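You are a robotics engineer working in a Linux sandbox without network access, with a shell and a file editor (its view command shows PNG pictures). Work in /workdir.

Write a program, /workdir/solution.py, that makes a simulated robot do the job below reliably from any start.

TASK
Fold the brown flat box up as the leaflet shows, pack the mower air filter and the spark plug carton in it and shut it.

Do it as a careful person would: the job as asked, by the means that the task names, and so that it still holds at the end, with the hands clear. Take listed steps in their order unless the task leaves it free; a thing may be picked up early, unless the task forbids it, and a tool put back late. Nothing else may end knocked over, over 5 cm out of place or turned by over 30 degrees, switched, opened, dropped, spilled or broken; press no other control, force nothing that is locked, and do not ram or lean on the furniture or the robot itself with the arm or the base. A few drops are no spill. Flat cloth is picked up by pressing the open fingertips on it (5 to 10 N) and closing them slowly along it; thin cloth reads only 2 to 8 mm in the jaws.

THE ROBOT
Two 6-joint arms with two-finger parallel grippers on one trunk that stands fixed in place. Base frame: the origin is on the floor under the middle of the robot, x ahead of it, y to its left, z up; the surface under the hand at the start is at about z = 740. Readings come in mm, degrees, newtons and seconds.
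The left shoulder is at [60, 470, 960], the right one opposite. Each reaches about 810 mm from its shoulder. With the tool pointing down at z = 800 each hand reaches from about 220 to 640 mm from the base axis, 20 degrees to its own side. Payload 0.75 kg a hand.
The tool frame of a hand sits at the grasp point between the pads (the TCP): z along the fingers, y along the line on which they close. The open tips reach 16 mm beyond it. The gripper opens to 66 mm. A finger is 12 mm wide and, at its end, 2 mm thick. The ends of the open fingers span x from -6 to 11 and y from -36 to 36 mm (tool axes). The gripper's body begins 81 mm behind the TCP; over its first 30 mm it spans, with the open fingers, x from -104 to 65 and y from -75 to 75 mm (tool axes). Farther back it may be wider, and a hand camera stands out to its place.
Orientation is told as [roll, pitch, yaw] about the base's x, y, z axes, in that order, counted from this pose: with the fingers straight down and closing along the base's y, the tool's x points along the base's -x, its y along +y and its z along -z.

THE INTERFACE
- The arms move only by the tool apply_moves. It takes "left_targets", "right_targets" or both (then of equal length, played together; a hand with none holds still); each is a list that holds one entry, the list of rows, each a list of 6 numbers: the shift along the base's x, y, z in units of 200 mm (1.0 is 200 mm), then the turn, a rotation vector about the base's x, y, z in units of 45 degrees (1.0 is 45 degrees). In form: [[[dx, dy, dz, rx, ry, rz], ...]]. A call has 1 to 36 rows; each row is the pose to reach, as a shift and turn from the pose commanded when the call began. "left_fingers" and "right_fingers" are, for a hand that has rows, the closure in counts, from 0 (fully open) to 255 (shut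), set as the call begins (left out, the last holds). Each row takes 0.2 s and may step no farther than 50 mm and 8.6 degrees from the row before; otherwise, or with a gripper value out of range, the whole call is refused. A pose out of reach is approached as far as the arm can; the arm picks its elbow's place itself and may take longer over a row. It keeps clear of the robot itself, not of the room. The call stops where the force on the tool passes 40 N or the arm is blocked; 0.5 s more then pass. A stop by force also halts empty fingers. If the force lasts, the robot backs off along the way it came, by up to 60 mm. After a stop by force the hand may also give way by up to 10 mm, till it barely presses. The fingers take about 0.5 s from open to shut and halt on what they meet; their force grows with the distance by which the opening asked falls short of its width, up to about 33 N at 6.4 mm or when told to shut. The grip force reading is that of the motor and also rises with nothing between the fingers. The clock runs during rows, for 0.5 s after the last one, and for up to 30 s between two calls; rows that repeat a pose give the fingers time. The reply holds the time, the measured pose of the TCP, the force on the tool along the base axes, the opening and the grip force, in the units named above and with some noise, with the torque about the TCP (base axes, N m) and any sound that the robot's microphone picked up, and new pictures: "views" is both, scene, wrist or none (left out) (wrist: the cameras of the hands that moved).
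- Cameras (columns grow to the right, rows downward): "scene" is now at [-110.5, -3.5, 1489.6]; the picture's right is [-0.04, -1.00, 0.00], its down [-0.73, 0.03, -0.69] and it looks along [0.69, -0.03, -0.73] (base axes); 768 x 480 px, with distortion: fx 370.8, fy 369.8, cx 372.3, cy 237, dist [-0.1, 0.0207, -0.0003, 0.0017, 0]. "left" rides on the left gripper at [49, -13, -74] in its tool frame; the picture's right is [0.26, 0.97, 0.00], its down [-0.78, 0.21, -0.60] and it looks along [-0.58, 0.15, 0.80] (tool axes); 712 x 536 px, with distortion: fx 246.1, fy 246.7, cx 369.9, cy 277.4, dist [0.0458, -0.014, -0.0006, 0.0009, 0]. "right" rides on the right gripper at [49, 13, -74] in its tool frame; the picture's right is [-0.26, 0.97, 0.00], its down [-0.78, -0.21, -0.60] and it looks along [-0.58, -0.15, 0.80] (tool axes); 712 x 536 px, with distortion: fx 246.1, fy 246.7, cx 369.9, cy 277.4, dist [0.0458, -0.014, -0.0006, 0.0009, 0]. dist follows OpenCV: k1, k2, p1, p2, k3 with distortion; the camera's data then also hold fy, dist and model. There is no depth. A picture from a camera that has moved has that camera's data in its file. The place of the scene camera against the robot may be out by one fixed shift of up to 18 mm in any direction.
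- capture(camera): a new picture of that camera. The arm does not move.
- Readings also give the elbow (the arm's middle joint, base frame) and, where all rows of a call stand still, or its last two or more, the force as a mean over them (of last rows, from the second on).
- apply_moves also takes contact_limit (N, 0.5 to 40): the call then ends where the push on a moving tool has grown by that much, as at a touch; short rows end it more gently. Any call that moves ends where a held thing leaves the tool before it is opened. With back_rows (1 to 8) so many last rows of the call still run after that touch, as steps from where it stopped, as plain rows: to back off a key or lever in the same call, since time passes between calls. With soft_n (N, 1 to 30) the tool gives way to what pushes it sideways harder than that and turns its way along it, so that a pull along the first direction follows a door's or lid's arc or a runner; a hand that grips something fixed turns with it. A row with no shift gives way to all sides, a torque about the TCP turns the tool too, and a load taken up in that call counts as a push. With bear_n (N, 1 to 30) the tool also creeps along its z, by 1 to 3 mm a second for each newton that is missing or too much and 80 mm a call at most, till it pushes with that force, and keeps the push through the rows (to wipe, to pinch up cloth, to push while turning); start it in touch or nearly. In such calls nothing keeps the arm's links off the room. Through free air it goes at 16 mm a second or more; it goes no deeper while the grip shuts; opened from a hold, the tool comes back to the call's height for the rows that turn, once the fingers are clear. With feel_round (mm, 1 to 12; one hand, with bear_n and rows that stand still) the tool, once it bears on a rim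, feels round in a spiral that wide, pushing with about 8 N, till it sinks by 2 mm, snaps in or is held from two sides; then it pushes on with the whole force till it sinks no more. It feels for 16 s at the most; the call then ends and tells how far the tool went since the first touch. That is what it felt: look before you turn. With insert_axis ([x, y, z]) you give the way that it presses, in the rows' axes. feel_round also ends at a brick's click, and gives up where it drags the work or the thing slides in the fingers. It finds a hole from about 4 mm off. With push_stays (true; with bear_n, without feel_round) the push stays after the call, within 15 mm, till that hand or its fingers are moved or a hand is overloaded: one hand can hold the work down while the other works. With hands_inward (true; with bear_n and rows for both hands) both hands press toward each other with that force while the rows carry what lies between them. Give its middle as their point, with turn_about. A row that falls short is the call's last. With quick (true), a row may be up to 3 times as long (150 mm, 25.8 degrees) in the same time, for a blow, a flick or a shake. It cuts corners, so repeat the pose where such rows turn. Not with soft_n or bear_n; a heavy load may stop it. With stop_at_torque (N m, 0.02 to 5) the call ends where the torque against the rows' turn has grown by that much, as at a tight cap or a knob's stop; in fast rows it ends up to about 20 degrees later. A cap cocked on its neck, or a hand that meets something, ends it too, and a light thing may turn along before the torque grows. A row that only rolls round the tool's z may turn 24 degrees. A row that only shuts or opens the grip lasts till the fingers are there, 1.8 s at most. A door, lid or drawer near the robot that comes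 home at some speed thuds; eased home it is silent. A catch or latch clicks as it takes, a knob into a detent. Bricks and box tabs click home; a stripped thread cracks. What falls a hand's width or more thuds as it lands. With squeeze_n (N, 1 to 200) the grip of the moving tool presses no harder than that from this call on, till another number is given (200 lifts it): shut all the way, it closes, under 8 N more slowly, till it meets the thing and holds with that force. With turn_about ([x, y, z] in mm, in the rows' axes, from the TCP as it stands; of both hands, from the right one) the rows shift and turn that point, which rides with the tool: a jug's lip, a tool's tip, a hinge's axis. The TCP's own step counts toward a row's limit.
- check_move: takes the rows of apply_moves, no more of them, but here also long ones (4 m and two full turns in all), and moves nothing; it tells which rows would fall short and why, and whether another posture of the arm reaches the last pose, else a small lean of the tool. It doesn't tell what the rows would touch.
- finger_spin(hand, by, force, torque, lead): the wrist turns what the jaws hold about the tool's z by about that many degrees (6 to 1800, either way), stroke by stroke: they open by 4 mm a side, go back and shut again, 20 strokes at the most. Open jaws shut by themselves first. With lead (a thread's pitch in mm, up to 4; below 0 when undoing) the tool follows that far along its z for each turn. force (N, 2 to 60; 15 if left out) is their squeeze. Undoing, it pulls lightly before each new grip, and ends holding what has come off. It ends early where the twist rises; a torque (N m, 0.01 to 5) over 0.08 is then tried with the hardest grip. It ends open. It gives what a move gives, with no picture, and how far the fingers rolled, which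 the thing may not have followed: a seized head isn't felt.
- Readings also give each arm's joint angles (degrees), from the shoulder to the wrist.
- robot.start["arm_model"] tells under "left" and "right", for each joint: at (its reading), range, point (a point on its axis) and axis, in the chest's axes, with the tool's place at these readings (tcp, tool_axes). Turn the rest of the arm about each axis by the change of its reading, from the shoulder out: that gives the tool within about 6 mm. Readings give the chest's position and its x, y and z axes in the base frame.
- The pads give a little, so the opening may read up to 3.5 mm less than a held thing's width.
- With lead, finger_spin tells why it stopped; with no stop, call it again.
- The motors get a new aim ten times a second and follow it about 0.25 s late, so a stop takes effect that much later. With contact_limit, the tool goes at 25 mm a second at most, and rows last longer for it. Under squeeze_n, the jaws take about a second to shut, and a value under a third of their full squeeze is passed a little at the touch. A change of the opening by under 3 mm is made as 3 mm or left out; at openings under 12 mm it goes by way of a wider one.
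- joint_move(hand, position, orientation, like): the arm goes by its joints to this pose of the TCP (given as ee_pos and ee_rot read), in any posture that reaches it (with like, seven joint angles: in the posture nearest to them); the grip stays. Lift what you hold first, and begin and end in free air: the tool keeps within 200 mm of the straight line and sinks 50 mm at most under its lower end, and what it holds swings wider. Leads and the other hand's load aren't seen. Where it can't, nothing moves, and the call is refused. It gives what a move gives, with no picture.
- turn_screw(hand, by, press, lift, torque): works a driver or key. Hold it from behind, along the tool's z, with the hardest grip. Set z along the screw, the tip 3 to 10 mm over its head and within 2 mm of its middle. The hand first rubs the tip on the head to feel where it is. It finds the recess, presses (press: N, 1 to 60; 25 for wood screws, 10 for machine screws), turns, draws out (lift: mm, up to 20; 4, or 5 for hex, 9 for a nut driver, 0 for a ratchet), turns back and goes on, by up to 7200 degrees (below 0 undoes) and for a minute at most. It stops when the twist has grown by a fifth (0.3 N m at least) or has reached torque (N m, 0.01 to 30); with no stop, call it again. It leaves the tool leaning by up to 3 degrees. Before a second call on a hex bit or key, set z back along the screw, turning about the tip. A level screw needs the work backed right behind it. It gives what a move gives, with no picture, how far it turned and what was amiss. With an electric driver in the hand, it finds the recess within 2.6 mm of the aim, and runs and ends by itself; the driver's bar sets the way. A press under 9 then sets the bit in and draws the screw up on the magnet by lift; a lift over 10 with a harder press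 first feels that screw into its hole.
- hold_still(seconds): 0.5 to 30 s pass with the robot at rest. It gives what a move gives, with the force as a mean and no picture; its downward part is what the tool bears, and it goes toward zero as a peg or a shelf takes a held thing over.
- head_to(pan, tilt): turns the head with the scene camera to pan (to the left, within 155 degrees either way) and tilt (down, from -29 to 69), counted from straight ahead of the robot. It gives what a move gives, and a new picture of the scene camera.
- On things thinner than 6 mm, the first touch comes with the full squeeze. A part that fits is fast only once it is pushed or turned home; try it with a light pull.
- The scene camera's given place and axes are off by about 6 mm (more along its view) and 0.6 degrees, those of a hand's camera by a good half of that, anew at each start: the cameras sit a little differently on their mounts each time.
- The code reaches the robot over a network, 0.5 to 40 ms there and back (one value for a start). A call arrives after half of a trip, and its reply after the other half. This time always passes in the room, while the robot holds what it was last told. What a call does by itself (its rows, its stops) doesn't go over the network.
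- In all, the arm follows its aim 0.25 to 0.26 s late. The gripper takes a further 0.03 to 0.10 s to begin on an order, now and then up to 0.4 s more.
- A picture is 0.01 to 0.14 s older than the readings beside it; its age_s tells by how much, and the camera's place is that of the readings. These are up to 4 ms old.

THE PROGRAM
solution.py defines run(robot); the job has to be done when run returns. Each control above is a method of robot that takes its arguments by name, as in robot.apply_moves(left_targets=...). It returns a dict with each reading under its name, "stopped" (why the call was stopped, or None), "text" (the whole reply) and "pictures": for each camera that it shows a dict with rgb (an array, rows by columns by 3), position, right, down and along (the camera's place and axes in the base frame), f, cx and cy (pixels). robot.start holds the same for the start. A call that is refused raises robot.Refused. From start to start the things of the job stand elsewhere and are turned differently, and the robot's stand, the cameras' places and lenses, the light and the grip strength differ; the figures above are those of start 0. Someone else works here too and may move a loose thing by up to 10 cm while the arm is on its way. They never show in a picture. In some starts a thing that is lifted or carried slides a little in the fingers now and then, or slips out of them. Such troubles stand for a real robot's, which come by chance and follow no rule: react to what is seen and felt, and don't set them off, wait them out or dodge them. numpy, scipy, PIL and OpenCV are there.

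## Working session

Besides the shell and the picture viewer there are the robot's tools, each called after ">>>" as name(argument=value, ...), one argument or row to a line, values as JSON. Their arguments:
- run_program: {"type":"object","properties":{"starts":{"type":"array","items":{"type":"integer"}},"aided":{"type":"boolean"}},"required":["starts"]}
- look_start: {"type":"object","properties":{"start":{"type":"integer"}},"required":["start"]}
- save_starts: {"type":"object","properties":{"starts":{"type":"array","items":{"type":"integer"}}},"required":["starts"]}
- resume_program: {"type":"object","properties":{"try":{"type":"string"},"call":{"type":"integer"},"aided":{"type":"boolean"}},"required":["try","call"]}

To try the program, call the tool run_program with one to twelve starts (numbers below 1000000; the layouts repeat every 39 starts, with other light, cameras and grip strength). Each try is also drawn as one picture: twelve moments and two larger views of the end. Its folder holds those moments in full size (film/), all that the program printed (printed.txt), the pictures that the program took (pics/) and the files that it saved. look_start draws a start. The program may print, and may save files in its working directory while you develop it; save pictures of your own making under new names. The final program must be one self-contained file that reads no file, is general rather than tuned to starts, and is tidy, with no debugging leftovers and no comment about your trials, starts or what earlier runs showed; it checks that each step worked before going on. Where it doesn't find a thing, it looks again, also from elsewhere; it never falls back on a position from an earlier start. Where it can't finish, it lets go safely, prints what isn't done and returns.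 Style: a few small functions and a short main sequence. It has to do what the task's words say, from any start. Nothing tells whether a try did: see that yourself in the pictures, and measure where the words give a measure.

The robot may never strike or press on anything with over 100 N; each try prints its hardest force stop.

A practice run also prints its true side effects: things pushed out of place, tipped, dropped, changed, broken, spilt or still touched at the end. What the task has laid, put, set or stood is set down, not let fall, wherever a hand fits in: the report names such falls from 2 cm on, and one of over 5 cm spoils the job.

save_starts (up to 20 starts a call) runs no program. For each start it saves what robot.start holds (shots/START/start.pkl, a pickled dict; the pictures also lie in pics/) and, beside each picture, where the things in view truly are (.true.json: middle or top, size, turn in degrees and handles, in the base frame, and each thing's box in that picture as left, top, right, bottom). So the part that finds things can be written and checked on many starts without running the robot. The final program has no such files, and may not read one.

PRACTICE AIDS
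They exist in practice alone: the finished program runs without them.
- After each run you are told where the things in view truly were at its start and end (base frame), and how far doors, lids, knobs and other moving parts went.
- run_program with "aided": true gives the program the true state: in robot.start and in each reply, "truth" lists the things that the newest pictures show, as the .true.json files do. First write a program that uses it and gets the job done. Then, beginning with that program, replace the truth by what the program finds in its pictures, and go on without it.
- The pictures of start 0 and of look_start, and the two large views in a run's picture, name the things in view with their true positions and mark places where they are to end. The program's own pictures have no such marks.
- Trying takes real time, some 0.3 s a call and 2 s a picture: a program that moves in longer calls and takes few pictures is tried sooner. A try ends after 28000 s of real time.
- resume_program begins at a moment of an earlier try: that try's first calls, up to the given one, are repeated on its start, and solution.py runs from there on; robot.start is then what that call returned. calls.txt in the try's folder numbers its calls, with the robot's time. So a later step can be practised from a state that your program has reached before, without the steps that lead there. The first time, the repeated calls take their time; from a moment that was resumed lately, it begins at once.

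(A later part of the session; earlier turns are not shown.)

```bash
cd /workdir && ls && wc -l src/*.py && cat dev/m.sh
```

```text
dev
pics
runs
shots
solution.py
src
src_055
src_057
src_061
src_064
src_065
src_067
start0
tmp
  231 src/a_base.py
  329 src/b_vis.py
  244 src/c_mot.py
   80 src/d_cal.py
  186 src/e_items.py
  218 src/f_fold.py
  134 src/g_front.py
  134 src/h_lid.py
   30 src/i_main.py
 1586 total
#!/bin/bash
# m.sh final | m.sh 'body of main(rig)'
cd /workdir
if [ "$1" = final ]; then cat src/*.py > solution.py; else (cat src/*.py dev/wrap.py; echo "def main(rig):"; echo "$1" | sed 's/^/    /') > solution.py; fi
python3 -c "compile(open('/workdir/solution.py').read(),'s','exec')"
```

```bash
cd /workdir && cat src/a_base.py src/b_vis.py
```

```text
"""Folds the flat mailer box, packs the air filter and the spark plug carton in it and shuts it.

The box is followed with a model of its panels that is fitted to the pictures. The same fit calibrates the arms,
whose readings are some degrees off. Lengths are in mm, angles in degrees and forces in newtons.
"""
import itertools
import re
from collections import namedtuple

import cv2
import numpy as np
from scipy.ndimage import gaussian_filter1d
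from scipy.optimize import least_squares, minimize
from scipy.spatial.transform import Rotation

TABLE = 740.0
CARD = 3.0
X, Y, Z = np.eye(3)
inv = np.linalg.inv


class Trouble(Exception):
    """A step did not work and cannot be mended."""


# ---------------------------------------------------------------- geometry

def sind(degrees):
    return np.sin(np.radians(degrees))


def cosd(degrees):
    return np.cos(np.radians(degrees))


def turn(axis, degrees):
    """Rotation matrix about an axis."""
    return from_rotvec(unit(axis) * degrees)


def pose(rotation=np.eye(3), position=(0, 0, 0)):
    frame = np.eye(4)
    frame[:3, :3], frame[:3, 3] = rotation, position
    return frame


def about(point, axis, degrees):
    """The motion that turns about an axis through a point."""
    rotation = turn(axis, degrees)
    return pose(rotation, point - rotation @ point)


def apply(frame, points):
    return np.asarray(points, float) @ frame[:3, :3].T + frame[:3, 3]


def unit(vector):
    vector = np.asarray(vector, float)
    return vector / np.linalg.norm(vector, axis=-1, keepdims=True)


def rotvec(rotation):
    return Rotation.from_matrix(rotation).as_rotvec(degrees=True)


def from_rotvec(degrees):
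    return cv2.Rodrigues(np.radians(np.asarray(degrees, float)))[0]


def between(a, b, share):
    """The pose that lies this share of the way from a to b."""
    rotation = from_rotvec(rotvec(b[:3, :3] @ a[:3, :3].T) * share) @ a[:3, :3]
    return pose(rotation, a[:3, 3] + (b[:3, 3] - a[:3, 3]) * share)


def gap(a, b):
    """Distance and angle between two poses."""
    return np.linalg.norm(a[:3, 3] - b[:3, 3]), np.linalg.norm(rotvec(b[:3, :3] @ a[:3, :3].T))


def shifted(frame, shift):
    return pose(position=shift) @ frame


def on_table(x, y, yaw):
    return pose(turn(Z, yaw), [x, y, TABLE])


def tool_frame(pointing, jaw):
    """The tool's turn with the fingers along `pointing` and its y as near to `jaw` as can be."""
    z = unit(pointing)
    y = unit(jaw - z * (z @ jaw))
    return pose(np.array([np.cross(y, z), y, z]).T)


def placed(frame, local, point):
    """The pose, turned as `frame`, that puts a point of the tool on a place."""
    return pose(frame[:3, :3], np.asarray(point, float) - frame[:3, :3] @ local)


# ---------------------------------------------------------------- the arms' kinematics

UPPER_ARM, UPPER_BEND, FOREARM, HAND = 305.9, 11.3, 300.0, 199.7
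JOINT_LOW = np.array([-175.0, -104, 15, -175, -105, -175])
JOINT_HIGH = np.array([175.0, 70, 178, 175, 126, 175])
SIDE = {'left': 1, 'right': -1}
TOOL_DOWN = np.diag([-1.0, 1.0, -1.0])
PAD = np.array([3.8, 0, 16])  # the middle of the shut fingers' end, in the tool's frame
HAND_CORNERS = np.array([*itertools.product((-28, 28), (-75, 75), (-81, -111)),
                         *itertools.product((65,), (-26, 26), (-70, -100)),
                         *itertools.product((-104,), (-23, 23), (-95, -160))], float)
TRUNK = 180.0  # the robot lets no part of a hand come nearer than this x


def shoulder(hand):
    return np.array([60.0, 470.0 * SIDE[hand], 960.0])


def chain(hand, q):
    """Tool pose, and a point and the axis of each joint, at the joint angles q."""
    s = SIDE[hand]
    r1 = turn(Z, -s * q[0])
    elbow = shoulder(hand) + r1 @ turn(Y, q[1] + UPPER_BEND) @ Z * UPPER_ARM
    r3 = r1 @ turn(Y, q[1] + q[2] - 90)
    wrist = elbow + r3 @ X * FOREARM
    r5 = r3 @ turn(X, -s * q[3]) @ turn(Y, q[4])
    r6 = r5 @ turn(X, -s * q[5])
    tool = pose(r6 @ turn(Y, 90), wrist + r6 @ X * HAND)
    points = np.array([shoulder(hand), shoulder(hand), elbow, wrist, wrist, wrist])
    axes = np.array([-s * Z, r1 @ Y, r1 @ Y, -s * r3 @ X, r5 @ Y, -s * r6 @ X])
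    return tool, points, axes


def forward(hand, q):
    return chain(hand, q)[0]


def inverse(hand, tool, like=None):
    """Joint angles (elbow up) that reach a tool pose, nearest to `like`; None if it is too far."""
    s = SIDE[hand]
    arm = tool[:3, 3] - tool[:3, 2] * HAND - shoulder(hand)
    reach = np.linalg.norm(arm)
    if reach > UPPER_ARM + FOREARM - 0.01:
        return None
    q1 = -s * np.degrees(np.arctan2(arm[1], arm[0]))
    inner = np.degrees(np.arccos((UPPER_ARM ** 2 + FOREARM ** 2 - reach ** 2) / (2 * UPPER_ARM * FOREARM)))
    lift = np.degrees(np.arcsin(FOREARM * np.sin(np.radians(inner)) / reach))
    q2 = np.degrees(np.arccos(arm[2] / reach)) - lift - UPPER_BEND
    q3 = 180 - inner + UPPER_BEND
    rest = (turn(Z, -s * q1) @ turn(Y, q2 + q3 - 90)).T @ tool[:3, :3] @ turn(Y, -90)
    q5 = np.degrees(np.arccos(np.clip(rest[0, 0], -1, 1)))
    q4 = -s * np.degrees(np.arctan2(rest[1, 0], -rest[2, 0]))
    q6 = -s * np.degrees(np.arctan2(rest[0, 1], rest[0, 2]))
    options = [np.array([q1, q2, q3, q4, q5, q6]),
               np.array([q1, q2, q3, q4 - 180 * np.sign(q4), -q5, q6 - 180 * np.sign(q6)])]
    if like is None:
        return options[0]
    for q in options:
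        q[[3, 5]] += 360 * np.round((like[[3, 5]] - q[[3, 5]]) / 360)
    return min(options, key=lambda q: np.abs(q - like).sum())


def read_pose(reply, hand):
    rotation = Rotation.from_euler('xyz', reply[hand + '_ee_rot'], degrees=True).as_matrix()
    return pose(rotation @ TOOL_DOWN, reply[hand + '_ee_pos'])


def read_joints(reply, hand):
    """The joint readings, refined by the tool's pose, which is read more finely."""
    rough = np.delete(np.array(reply[hand + '_joint angles'], float), 2)
    fine = inverse(hand, read_pose(reply, hand), rough)
    return rough if fine is None else fine


# ---------------------------------------------------------------- the box

def mirrored(half):
    return half + [(-x, y) for x, y in reversed(half)]


def box_panels():
    """name: (parent, point on the crease, crease axis, outline) in the flat box's frame: the origin is under
    the middle of the bottom, y points to the lid, and a positive angle folds a panel up."""
    panels = {
        'bottom': (None, (0, 0), X, mirrored([(91.5, -81.5), (91.5, 81.5)])),
        'front': ('bottom', (0, -81.5), -X, mirrored([(93.2, -130.5), (93.2, -87), (91.5, -81.5)])),
        'rim': ('front', (0, -130.5), -X, mirrored([(89, -137.3), (89, -130.5)])),
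        'inner': ('rim', (0, -137.3), -X, mirrored([(33, -184.7), (34.7, -187.7), (66.3, -187.7), (68, -184.7),
                                                    (85.7, -184.7), (88.7, -137.3)])),
        'back': ('bottom', (0, 81.5), X, mirrored([(91.5, 81.5), (91.5, 130.5)])),
        'lid': ('back', (0, 130.5), X, mirrored([(88.3, 130.5), (88.3, 283.5)])),
        'flap': ('lid', (0, 283.5), X, mirrored([(82.7, 283.5), (71, 324.3)])),
    }
    for s, tag in ((1, '+'), (-1, '-')):
        def sided(outline):
            return [(s * x, y) for x, y in outline][::s]
        panels['side' + tag] = ('bottom', (s * 91.5, 0), -s * Y,
                                sided([(91.5, -78.3), (140.7, -78.3), (140.7, 78.3), (91.5, 78.3)]))
        panels['front ear' + tag] = ('side' + tag, (0, -78.3), -X,
                                     sided([(95, -138.3), (128.7, -138.3), (138.7, -118.3), (138.7, -78.3), (95, -78.3)]))
        panels['back ear' + tag] = ('side' + tag, (0, 78.3), X,
                                    sided([(95, 78.3), (138.7, 78.3), (138.7, 114.3), (128.7, 134.3), (95, 134.3)]))
        panels['wing' + tag] = ('lid', (s * 87, 0), -s * Y,
                                sided([(88.3, 136.7), (98, 140), (106, 146), (113, 154), (121, 167), (128.3, 181),
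                                       (128.3, 261), (88.3, 276)]))
    return {name: (parent, np.array([*point, CARD / 2]), axis, np.array(outline, float))
            for name, (parent, point, axis, outline) in panels.items()}


PANELS = box_panels()
CREASES = list(PANELS)[1:]


def panel_frames(folds):
    """For each panel the motion from its flat place to its folded one."""
    frames = {None: np.eye(4)}
    for name, (parent, point, axis, _) in PANELS.items():
        frames[name] = frames[parent] @ about(point, axis, folds.get(name, 0.0))
    return frames


def crease_frame(name, along=0.0):
    """A frame on a flat panel's crease, in the box's frame: x points out over the panel, z up."""
    _, point, axis, _ = PANELS[name]
    outward = np.cross(Z, axis)
    return pose(np.array([outward, np.cross(Z, outward), Z]).T, point + np.abs(axis) * along)


def on_card(name, y, **folds):
    """A point (box frame) on a panel's outer face, in the middle of the box's width, from its y on the flat box."""
    return apply(panel_frames(folds)[name], [0, y, 0])


# ---------------------------------------------------------------- seeing the box

DECK = (168.0, 900.0)  # x and z of the front edge of the robot's own deck


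class View:
    """An undistorted picture with the robot's deck blacked out, and the camera's pose as it was read."""

    def __init__(self, camera, reply):
        picture = reply['pictures'][camera]
        self.name, self.reply = camera, reply
        self.matrix = np.array([[picture['f'], 0, picture['cx']],
                                [0, picture.get('fy', picture['f']), picture['cy']], [0, 0, 1]])
        rgb, dist = np.ascontiguousarray(picture['rgb']), np.array(picture.get('dist', np.zeros(5)), float)
        self.rgb = cv2.GaussianBlur(cv2.undistort(rgb, self.matrix, dist).astype(np.float32), (0, 0), 0.7)
        axes = np.array([picture['right'], picture['down'], picture['along']], float).T
        self.pose = pose(Rotation.from_matrix(axes).as_matrix(), picture['position'])
        if self.pose[2, 3] > DECK[1]:
            everywhere = np.dstack(np.indices(rgb.shape[:2])[::-1])
            self.rgb[self.places(self.pose, everywhere, DECK[1])[..., 0] < DECK[0]] = 0

    def pixels(self, camera, points):
        """The pixels of points, which are given in the same frame as the camera's pose."""
        image = apply(inv(camera), points) @ self.matrix.T
        return image[..., :2] / np.maximum(image[..., 2:], 1.0)

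    def places(self, camera, pixels, height):
        """The base x, y at which the rays through pixels come down to a height."""
        rays = np.insert(pixels, 2, 1, -1) @ inv(self.matrix).T @ camera[:3, :3].T
        return camera[:2, 3] + rays[..., :2] * (height - camera[2, 3]) / np.minimum(rays[..., 2:], -1e-3)

    def colours(self, pixels):
        pixels = pixels.astype(np.float32)
        return cv2.remap(self.rgb, pixels[..., 0], pixels[..., 1], cv2.INTER_LINEAR)

    def profiles(self, pixels, normals, offsets):
        """The colours along short lines across edges."""
        lines = pixels[:, None] + normals[:, None] * np.asarray(offsets, float)[:, None]
        return self.colours(lines) if len(lines) else np.zeros((0, len(offsets), 3))

    def plan(self, camera, height, cell):
        """The picture as a plan of a level plane over the table, and the base x, y of each of its cells."""
        grid = np.stack(np.meshgrid(np.arange(60, 800, cell), np.arange(-520, 700, cell), indexing='ij'), -1)
        return self.colours(self.pixels(camera, np.dstack([grid, np.full(grid.shape[:2], height)]))), grid


def warmth(rgb):
    """Above zero on brown card, below zero on the blue table."""
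    return (rgb[..., 0] - rgb[..., 2]) / (rgb.sum(-1) + 30)


def is_card(rgb):
    return rgb[..., 0] - rgb[..., 2] > np.clip(0.06 * rgb.sum(-1), 15, 32)


def is_table(rgb):
    return (warmth(rgb) < -0.02) & (rgb.sum(-1) > 110)


def inside(outline, points):
    """Which points lie inside a polygon."""
    a, b = outline, np.roll(outline, -1, 0)
    x, y = points[:, :1], points[:, 1:2]
    crossing = (a[:, 1] > y) != (b[:, 1] > y)
    cut = a[:, 0] + (y - a[:, 1]) * (b[:, 0] - a[:, 0]) / (b[:, 1] - a[:, 1] + 1e-12)
    return (crossing & (x < cut)).sum(1) % 2 == 1


def first_hits(frames, eye, points):
    """For the rays from the eye through the points: the first panel met (-1: none) and how far past the point."""
    nearest, panel = np.full(len(points), np.inf), np.full(len(points), -1)
    lengths = np.linalg.norm(points - eye, axis=1)
    for index, (name, (_, _, _, outline)) in enumerate(PANELS.items()):
        back = inv(frames[name])
        origin = apply(back, eye)
        rays = apply(back, points) - origin
        for level in (0.0, CARD):
            share = (level - origin[2]) / (rays[:, 2] + 1e-12)
            past = (share - 1) * lengths
            hit = (share > 0) & (past < nearest) & inside(outline, origin[:2] + rays[:, :2] * share[:, None])
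            nearest[hit], panel[hit] = past[hit], index
    return panel, nearest


def edge_samples(spacing=5.0):
    """Points along all panels' edges in the flat box: panel index, point, outward normal."""
    owners, points, normals = [], [], []
    for index, (_, _, _, outline) in enumerate(PANELS.values()):
        for a, b in zip(outline, np.roll(outline, -1, 0)):
            count = int(np.linalg.norm(b - a) / spacing)
            along = unit(b - a)
            for share in (np.arange(count) + 0.5) / max(count, 1):
                owners.append(index)
                points.append([*(a + (b - a) * share), CARD / 2])
                normals.append([along[1], -along[0], 0])
    return np.array(owners), np.array(points), np.array(normals)


EDGE_OWNER, EDGE_POINT, EDGE_NORMAL = edge_samples()
Edges = namedtuple('Edges', 'owners flat pixels normals outer')


def folded(owners, flat, folds):
    """Where points of the flat box's panels lie when it is folded."""
    frames = panel_frames(folds)
    stack = np.array([frames[name] for name in PANELS])[owners]
    return np.einsum('nij,nj->ni', stack[:, :3, :3], flat) + stack[:, :3, 3]


def visible_edges(view, camera, folds):
    """The edge points that a camera (pose in the box's frame) sees: their panel, their place on the flat box,
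    their pixel, their outward direction in the picture, and whether they belong to the box's outline."""
    points, eye, frames = folded(EDGE_OWNER, EDGE_POINT, folds), camera[:3, 3], panel_frames(folds)
    outward, face = (folded(EDGE_OWNER, EDGE_POINT + step, folds) - points for step in (EDGE_NORMAL, Z))
    along = np.cross(face, outward)
    across = unit(np.cross(along, points - eye))
    across *= np.sign((across * outward).sum(1, keepdims=True))
    lift = np.sign((across * face).sum(1, keepdims=True)) * CARD / 2
    points = points + face * lift
    pixels, depth = view.pixels(camera, points), (points - eye) @ camera[:3, 2:3]
    normals = unit((view.pixels(camera, points + along) - pixels)[:, ::-1] * [1, -1] + 1e-9)
    normals *= np.sign(((view.pixels(camera, points + across) - pixels) * normals).sum(1, keepdims=True))
    margin = across * np.maximum(2.0, 2.5 * depth / view.matrix[0, 0])
    front, _ = first_hits(frames, eye, points - margin)
    behind, past = first_hits(frames, eye, points + margin)
    height, width = view.rgb.shape[:2]
    good = ((depth[:, 0] > 25) & (pixels > 3).all(1) & (pixels < [width - 4, height - 4]).all(1)
            & (front == EDGE_OWNER) & (behind != EDGE_OWNER) & (past > -2))
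    return Edges(*(part[good] for part in (EDGE_OWNER, EDGE_POINT + Z * lift, pixels, normals, behind < 0)))


def peak(slope, best):
    """Sub-pixel place of each row's maximum near the column `best`."""
    rows, best = np.arange(len(best)), np.clip(best, 1, slope.shape[1] - 2)
    low, top, high = slope[rows, best - 1], slope[rows, best], slope[rows, best + 1]
    return best + np.clip(0.5 * (high - low) / np.maximum(2 * top - low - high, 1e-3), -1, 1)


def find_outline(view, edges, reach):
    """How many pixels along each normal the card ends and the table begins (nan where that is not seen)."""
    offsets = np.arange(-reach - 5, reach + 6.0)
    rgb = view.profiles(edges.pixels, edges.normals, offsets)
    signal = rgb[..., 0] - rgb[..., 2]
    slope = signal[:, 4:-6] - signal[:, 6:-4]
    likely = is_card(rgb[:, 2:-8]) & is_table(rgb[:, 8:-2]) & (rgb[:, 10:].sum(-1) > 110)
    score = np.where(likely, slope / (1 + (offsets[5:-5] / reach) ** 2), 0)
    return np.where(score.max(1) > 4, peak(slope, score.argmax(1)) - reach, np.nan)


def support(view, edges, reach=0):
    """For each edge point and each pixel that it may lie off along its normal, up to `reach`:
    up to 1 where the picture shows an edge, -1 where it contradicts."""
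    rgb = view.profiles(edges.pixels, edges.normals, np.arange(-reach - 3, reach + 4))
    warm, light, card, table = warmth(rgb), np.log(rgb.sum(-1) + 30), is_card(rgb), is_table(rgb)
    wrong = table[:, :-6] | np.where(edges.outer[:, None], card[:, 6:], table[:, 6:])
    step = np.abs(light[:, 2:-4] - light[:, 4:-2]) + 3 * np.abs(warm[:, 2:-4] - warm[:, 4:-2])
    return np.where(wrong, -1, np.tanh(step / 0.3) * (card[:, :-6] | card[:, 2:-4]))


def search_box(view, camera, folds, cell=4.0, half=105):
    """Rough x, y and turn of a box that is folded like this, wherever it is in a picture; None if it is not there."""
    rgb, grid = view.plan(camera, TABLE + CARD, cell)
    evidence = np.pad((is_card(rgb) & (rgb.sum(-1) > 150)).astype(np.float32) - is_table(rgb), half)
    frames, eye, best = panel_frames(folds), camera[:3, 3] - [370, 120, TABLE], (0.4, None)
    for yaw in range(-180, 180, 3):
        shape = np.zeros((2 * half + 1,) * 2, np.uint8)
        for name, (_, _, _, outline) in PANELS.items():
            rays = apply(pose(turn(Z, yaw)) @ frames[name], np.pad(outline, ((0, 0), (0, 1)))) - eye
            corners = (eye - rays * eye[2] / rays[:, 2:])[:, 1::-1] / cell + half
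            cv2.fillPoly(shape, [np.round(corners).astype(np.int32)], 1)
        stencil = 2.0 * shape - cv2.dilate(shape, np.ones((7, 7), np.uint8))
        score = cv2.matchTemplate(evidence, stencil.astype(np.float32), cv2.TM_CCORR) / shape.sum()
        if score.max() > best[0]:
            best = (score.max(), [*grid[np.unravel_index(score.argmax(), score.shape)], yaw])
    return best[1]


def finger_outline():
    """Points on the open fingertips' outline in the tool's frame, with the outline's direction and outer side."""
    points = []
    for s in (1, -1):
        points += [([x, s * 33, 16], X, Z) for x in np.linspace(0.8, 6.8, 6)]
        for d in np.linspace(4, 28, 9):
            points.append(([-1.2 - 0.18 * d, s * 33, 16 - d], [-0.18, 0, -1], -X))
            points.append(([8.85 + 0.2 * d, s * (34 + 0.42 * d), 16 - d], [0.2, s * 0.42, -1], X + s * Y))
    return np.array(points, float).transpose(1, 0, 2)


def mount_shift(view):
    """How far a hand's camera sits from its nominal mount, from where it sees the open fingertips; None if unclear."""
    points, along, outward = finger_outline()
    mount, shift = inv(read_pose(view.reply, view.name)) @ view.pose, np.zeros(3)

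    def pixels(shift, extra=0):
        return view.pixels(mount, points + extra - shift)

    for reach in (22, 14, 8, 4, 4):
        start = pixels(shift)
        normals = unit((pixels(shift, along) - start)[:, ::-1] * [1, -1])
        normals *= np.sign(((pixels(shift, outward) - start) * normals).sum(1, keepdims=True))
        light = view.profiles(start, normals, np.arange(-reach - 1, reach + 2)).sum(-1)
        slope = light[:, 2:] - light[:, :-2]
        best = (slope / (light[:, 1:-1] + 100)).argmax(1)
        target = start + normals * (peak(slope, best) - reach)[:, None]
        fit = least_squares(lambda x: np.r_[((pixels(x) - target) * normals).sum(1), x / 6], shift, loss='soft_l1')
        shift = fit.x
    return shift if np.median(np.abs(fit.fun)) < 1.3 else None


class Belief:
    """A Kalman filter over what is only roughly known: the joints' zero errors, the cameras' mounts,
    the box's place on the table and the angles of its creases."""

    SURE = 1e-3
    SPREAD = {'left joints': [1.2] * 3 + [3.0] * 3, 'left mount': [3.0] * 3 + [0.25] * 3,
              'right joints': [1.2] * 3 + [3.0] * 3, 'right mount': [3.0] * 3 + [0.25] * 3,
              'scene mount': [12.0] * 3 + [0.6] * 3, 'jitter': [0.6] * 3 + [0.15] * 3, 'box': [20.0, 20.0, 4.0],
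              **dict.fromkeys(CREASES, [SURE])}

    def __init__(self):
        ends = np.cumsum([len(spread) for spread in self.SPREAD.values()])
        self.at = {key: np.arange(end - len(spread), end) for (key, spread), end in zip(self.SPREAD.items(), ends)}
        self.forget()

    def forget(self):
        self.cov = np.diag(np.concatenate(list(self.SPREAD.values())) ** 2)
        self.x = np.zeros(len(self.cov))

    def __getitem__(self, key):
        values = self.x[self.at[key]]
        return values[0] if len(values) == 1 else values

    def expect(self, key, value, spread):
        """Replaces what is known about a quantity."""
        at = self.at[key]
        self.x[at] = value
        self.cov[at, :] = self.cov[:, at] = 0
        self.cov[at, at] = np.square(spread)

    def loosen(self, key, spread):
        self.cov[self.at[key], self.at[key]] += np.square(spread)

    def box(self, x=None):
        return on_table(*(self.x if x is None else x)[self.at['box']])

    def folds(self, x=None):
        return {name: (self.x if x is None else x)[self.at[name][0]] for name in CREASES}

    def panel(self, name):
        """The motion from a panel's place in the flat box to its place in the room."""
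        return self.box() @ panel_frames(self.folds())[name]

    def camera(self, view, x=None):
        """The true pose of the camera that took a picture."""
        x, name = self.x if x is None else x, view.name
        error = x[self.at[name + ' mount']] + x[self.at['jitter']] * (name != 'scene')
        error = pose(from_rotvec(error[3:]), error[:3])
        if name == 'scene':
            return view.pose @ error
        joints = read_joints(view.reply, name) + x[self.at[name + ' joints']]
        return forward(name, joints) @ error @ inv(read_pose(view.reply, name)) @ view.pose

    def edges(self, view, x):
        return visible_edges(view, inv(self.box(x)) @ self.camera(view, x), self.folds(x))

    def slopes(self, view, x, edges, which):
        """How many pixels the edges move along their normals with some entries of the state x."""
        slopes = np.zeros((len(edges.pixels), len(x)))
        for i in which:
            near = x + np.eye(len(x))[i] * 0.01
            points = folded(edges.owners, edges.flat, self.folds(near))
            pixels = view.pixels(inv(self.box(near)) @ self.camera(view, near), points)
            slopes[:, i] = ((pixels - edges.pixels) * edges.normals).sum(1) / 0.01
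        return slopes

    def suits(self, views):
        """Whether the pictures show the box as it is believed to be."""
        scores = np.concatenate([support(view, self.edges(view, self.x)) for view in views])
        return (scores > 0.4).sum() > max(50, 4 * (scores < 0).sum())

    def votes(self, view, x, shifts):
        """The support that a picture gives to the state x with the box moved by each of the shifts."""
        edges = self.edges(view, x)
        slopes = self.slopes(view, x, edges, self.at['box'])[:, self.at['box']]
        scores = gaussian_filter1d(support(view, edges, 60), 0.6 if view.name == 'scene' else 1.2)
        columns = np.clip(shifts @ slopes.T + 60.5, 0, 120).astype(int)
        return scores[np.arange(len(scores)), columns].sum(1)

    def scan(self, views, choices, step, count):
        """Tries the given angles on some creases, with the box moved and turned by up to `count` steps each way,
        and expects what suits the pictures best."""
        shifts = np.array(list(itertools.product(range(-count, count + 1), repeat=3))) * [step, step, step / 4]
        which, tried = [self.at[name][0] for name in choices], []
        for angles in itertools.product(*choices.values()):
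            x = self.x.copy()
            x[which] = angles
            merit = sum(self.votes(view, x, shifts) for view in views) - 0.2 * np.linalg.norm(shifts, axis=1)
            tried.append((merit.max() - 0.04 * np.abs(x - self.x).sum(), angles, shifts[merit.argmax()]))
        _, angles, shift = max(tried, key=lambda trial: trial[0])
        self.expect('box', self['box'] + shift, [1.5, 1.5, 0.5])
        for name, angle in zip(choices, angles):
            self.expect(name, angle, 2.5)

    def measure(self, view, x, reach):
        """For the outline's points that a picture shows within `reach` mm of where the state x puts them:
        how many pixels off they are, how that changes with the state, and the reach in pixels."""
        edges = self.edges(view, x)
        distance = np.linalg.norm(self.box(x)[:3, 3] - self.camera(view, x)[:3, 3])
        reach = max(2, round(reach * view.matrix[0, 0] / distance))
        offsets = find_outline(view, edges, reach)
        slopes = self.slopes(view, x, edges, np.flatnonzero(np.diag(self.cov) > 2 * self.SURE ** 2))
        found = edges.outer & ~np.isnan(offsets)
        return offsets[found], slopes[found], np.full(found.sum(), reach)

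    def update(self, views, reaches):
        """Fits the box's outline to pictures, looking ever less far for it."""
        self.expect('jitter', 0.0, self.SPREAD['jitter'])
        prior, x = inv(self.cov), self.x.copy()
        for reach in reaches:
            offsets, slopes, spans = map(np.concatenate, zip(*(self.measure(view, x, reach) for view in views)))
            step = np.zeros(len(x))
            for scale in spans / np.arange(1, 6)[:, None]:
                weight = 1 / (1 + ((offsets - slopes @ step) / scale) ** 2) ** 2 / (scale + 1) ** 2
                information = prior + slopes.T @ (slopes * weight[:, None])
                step = np.linalg.solve(information, slopes.T @ (weight * offsets) + prior @ (self.x - x))
            x = x + step
        self.x, self.cov = x, inv(information)
```

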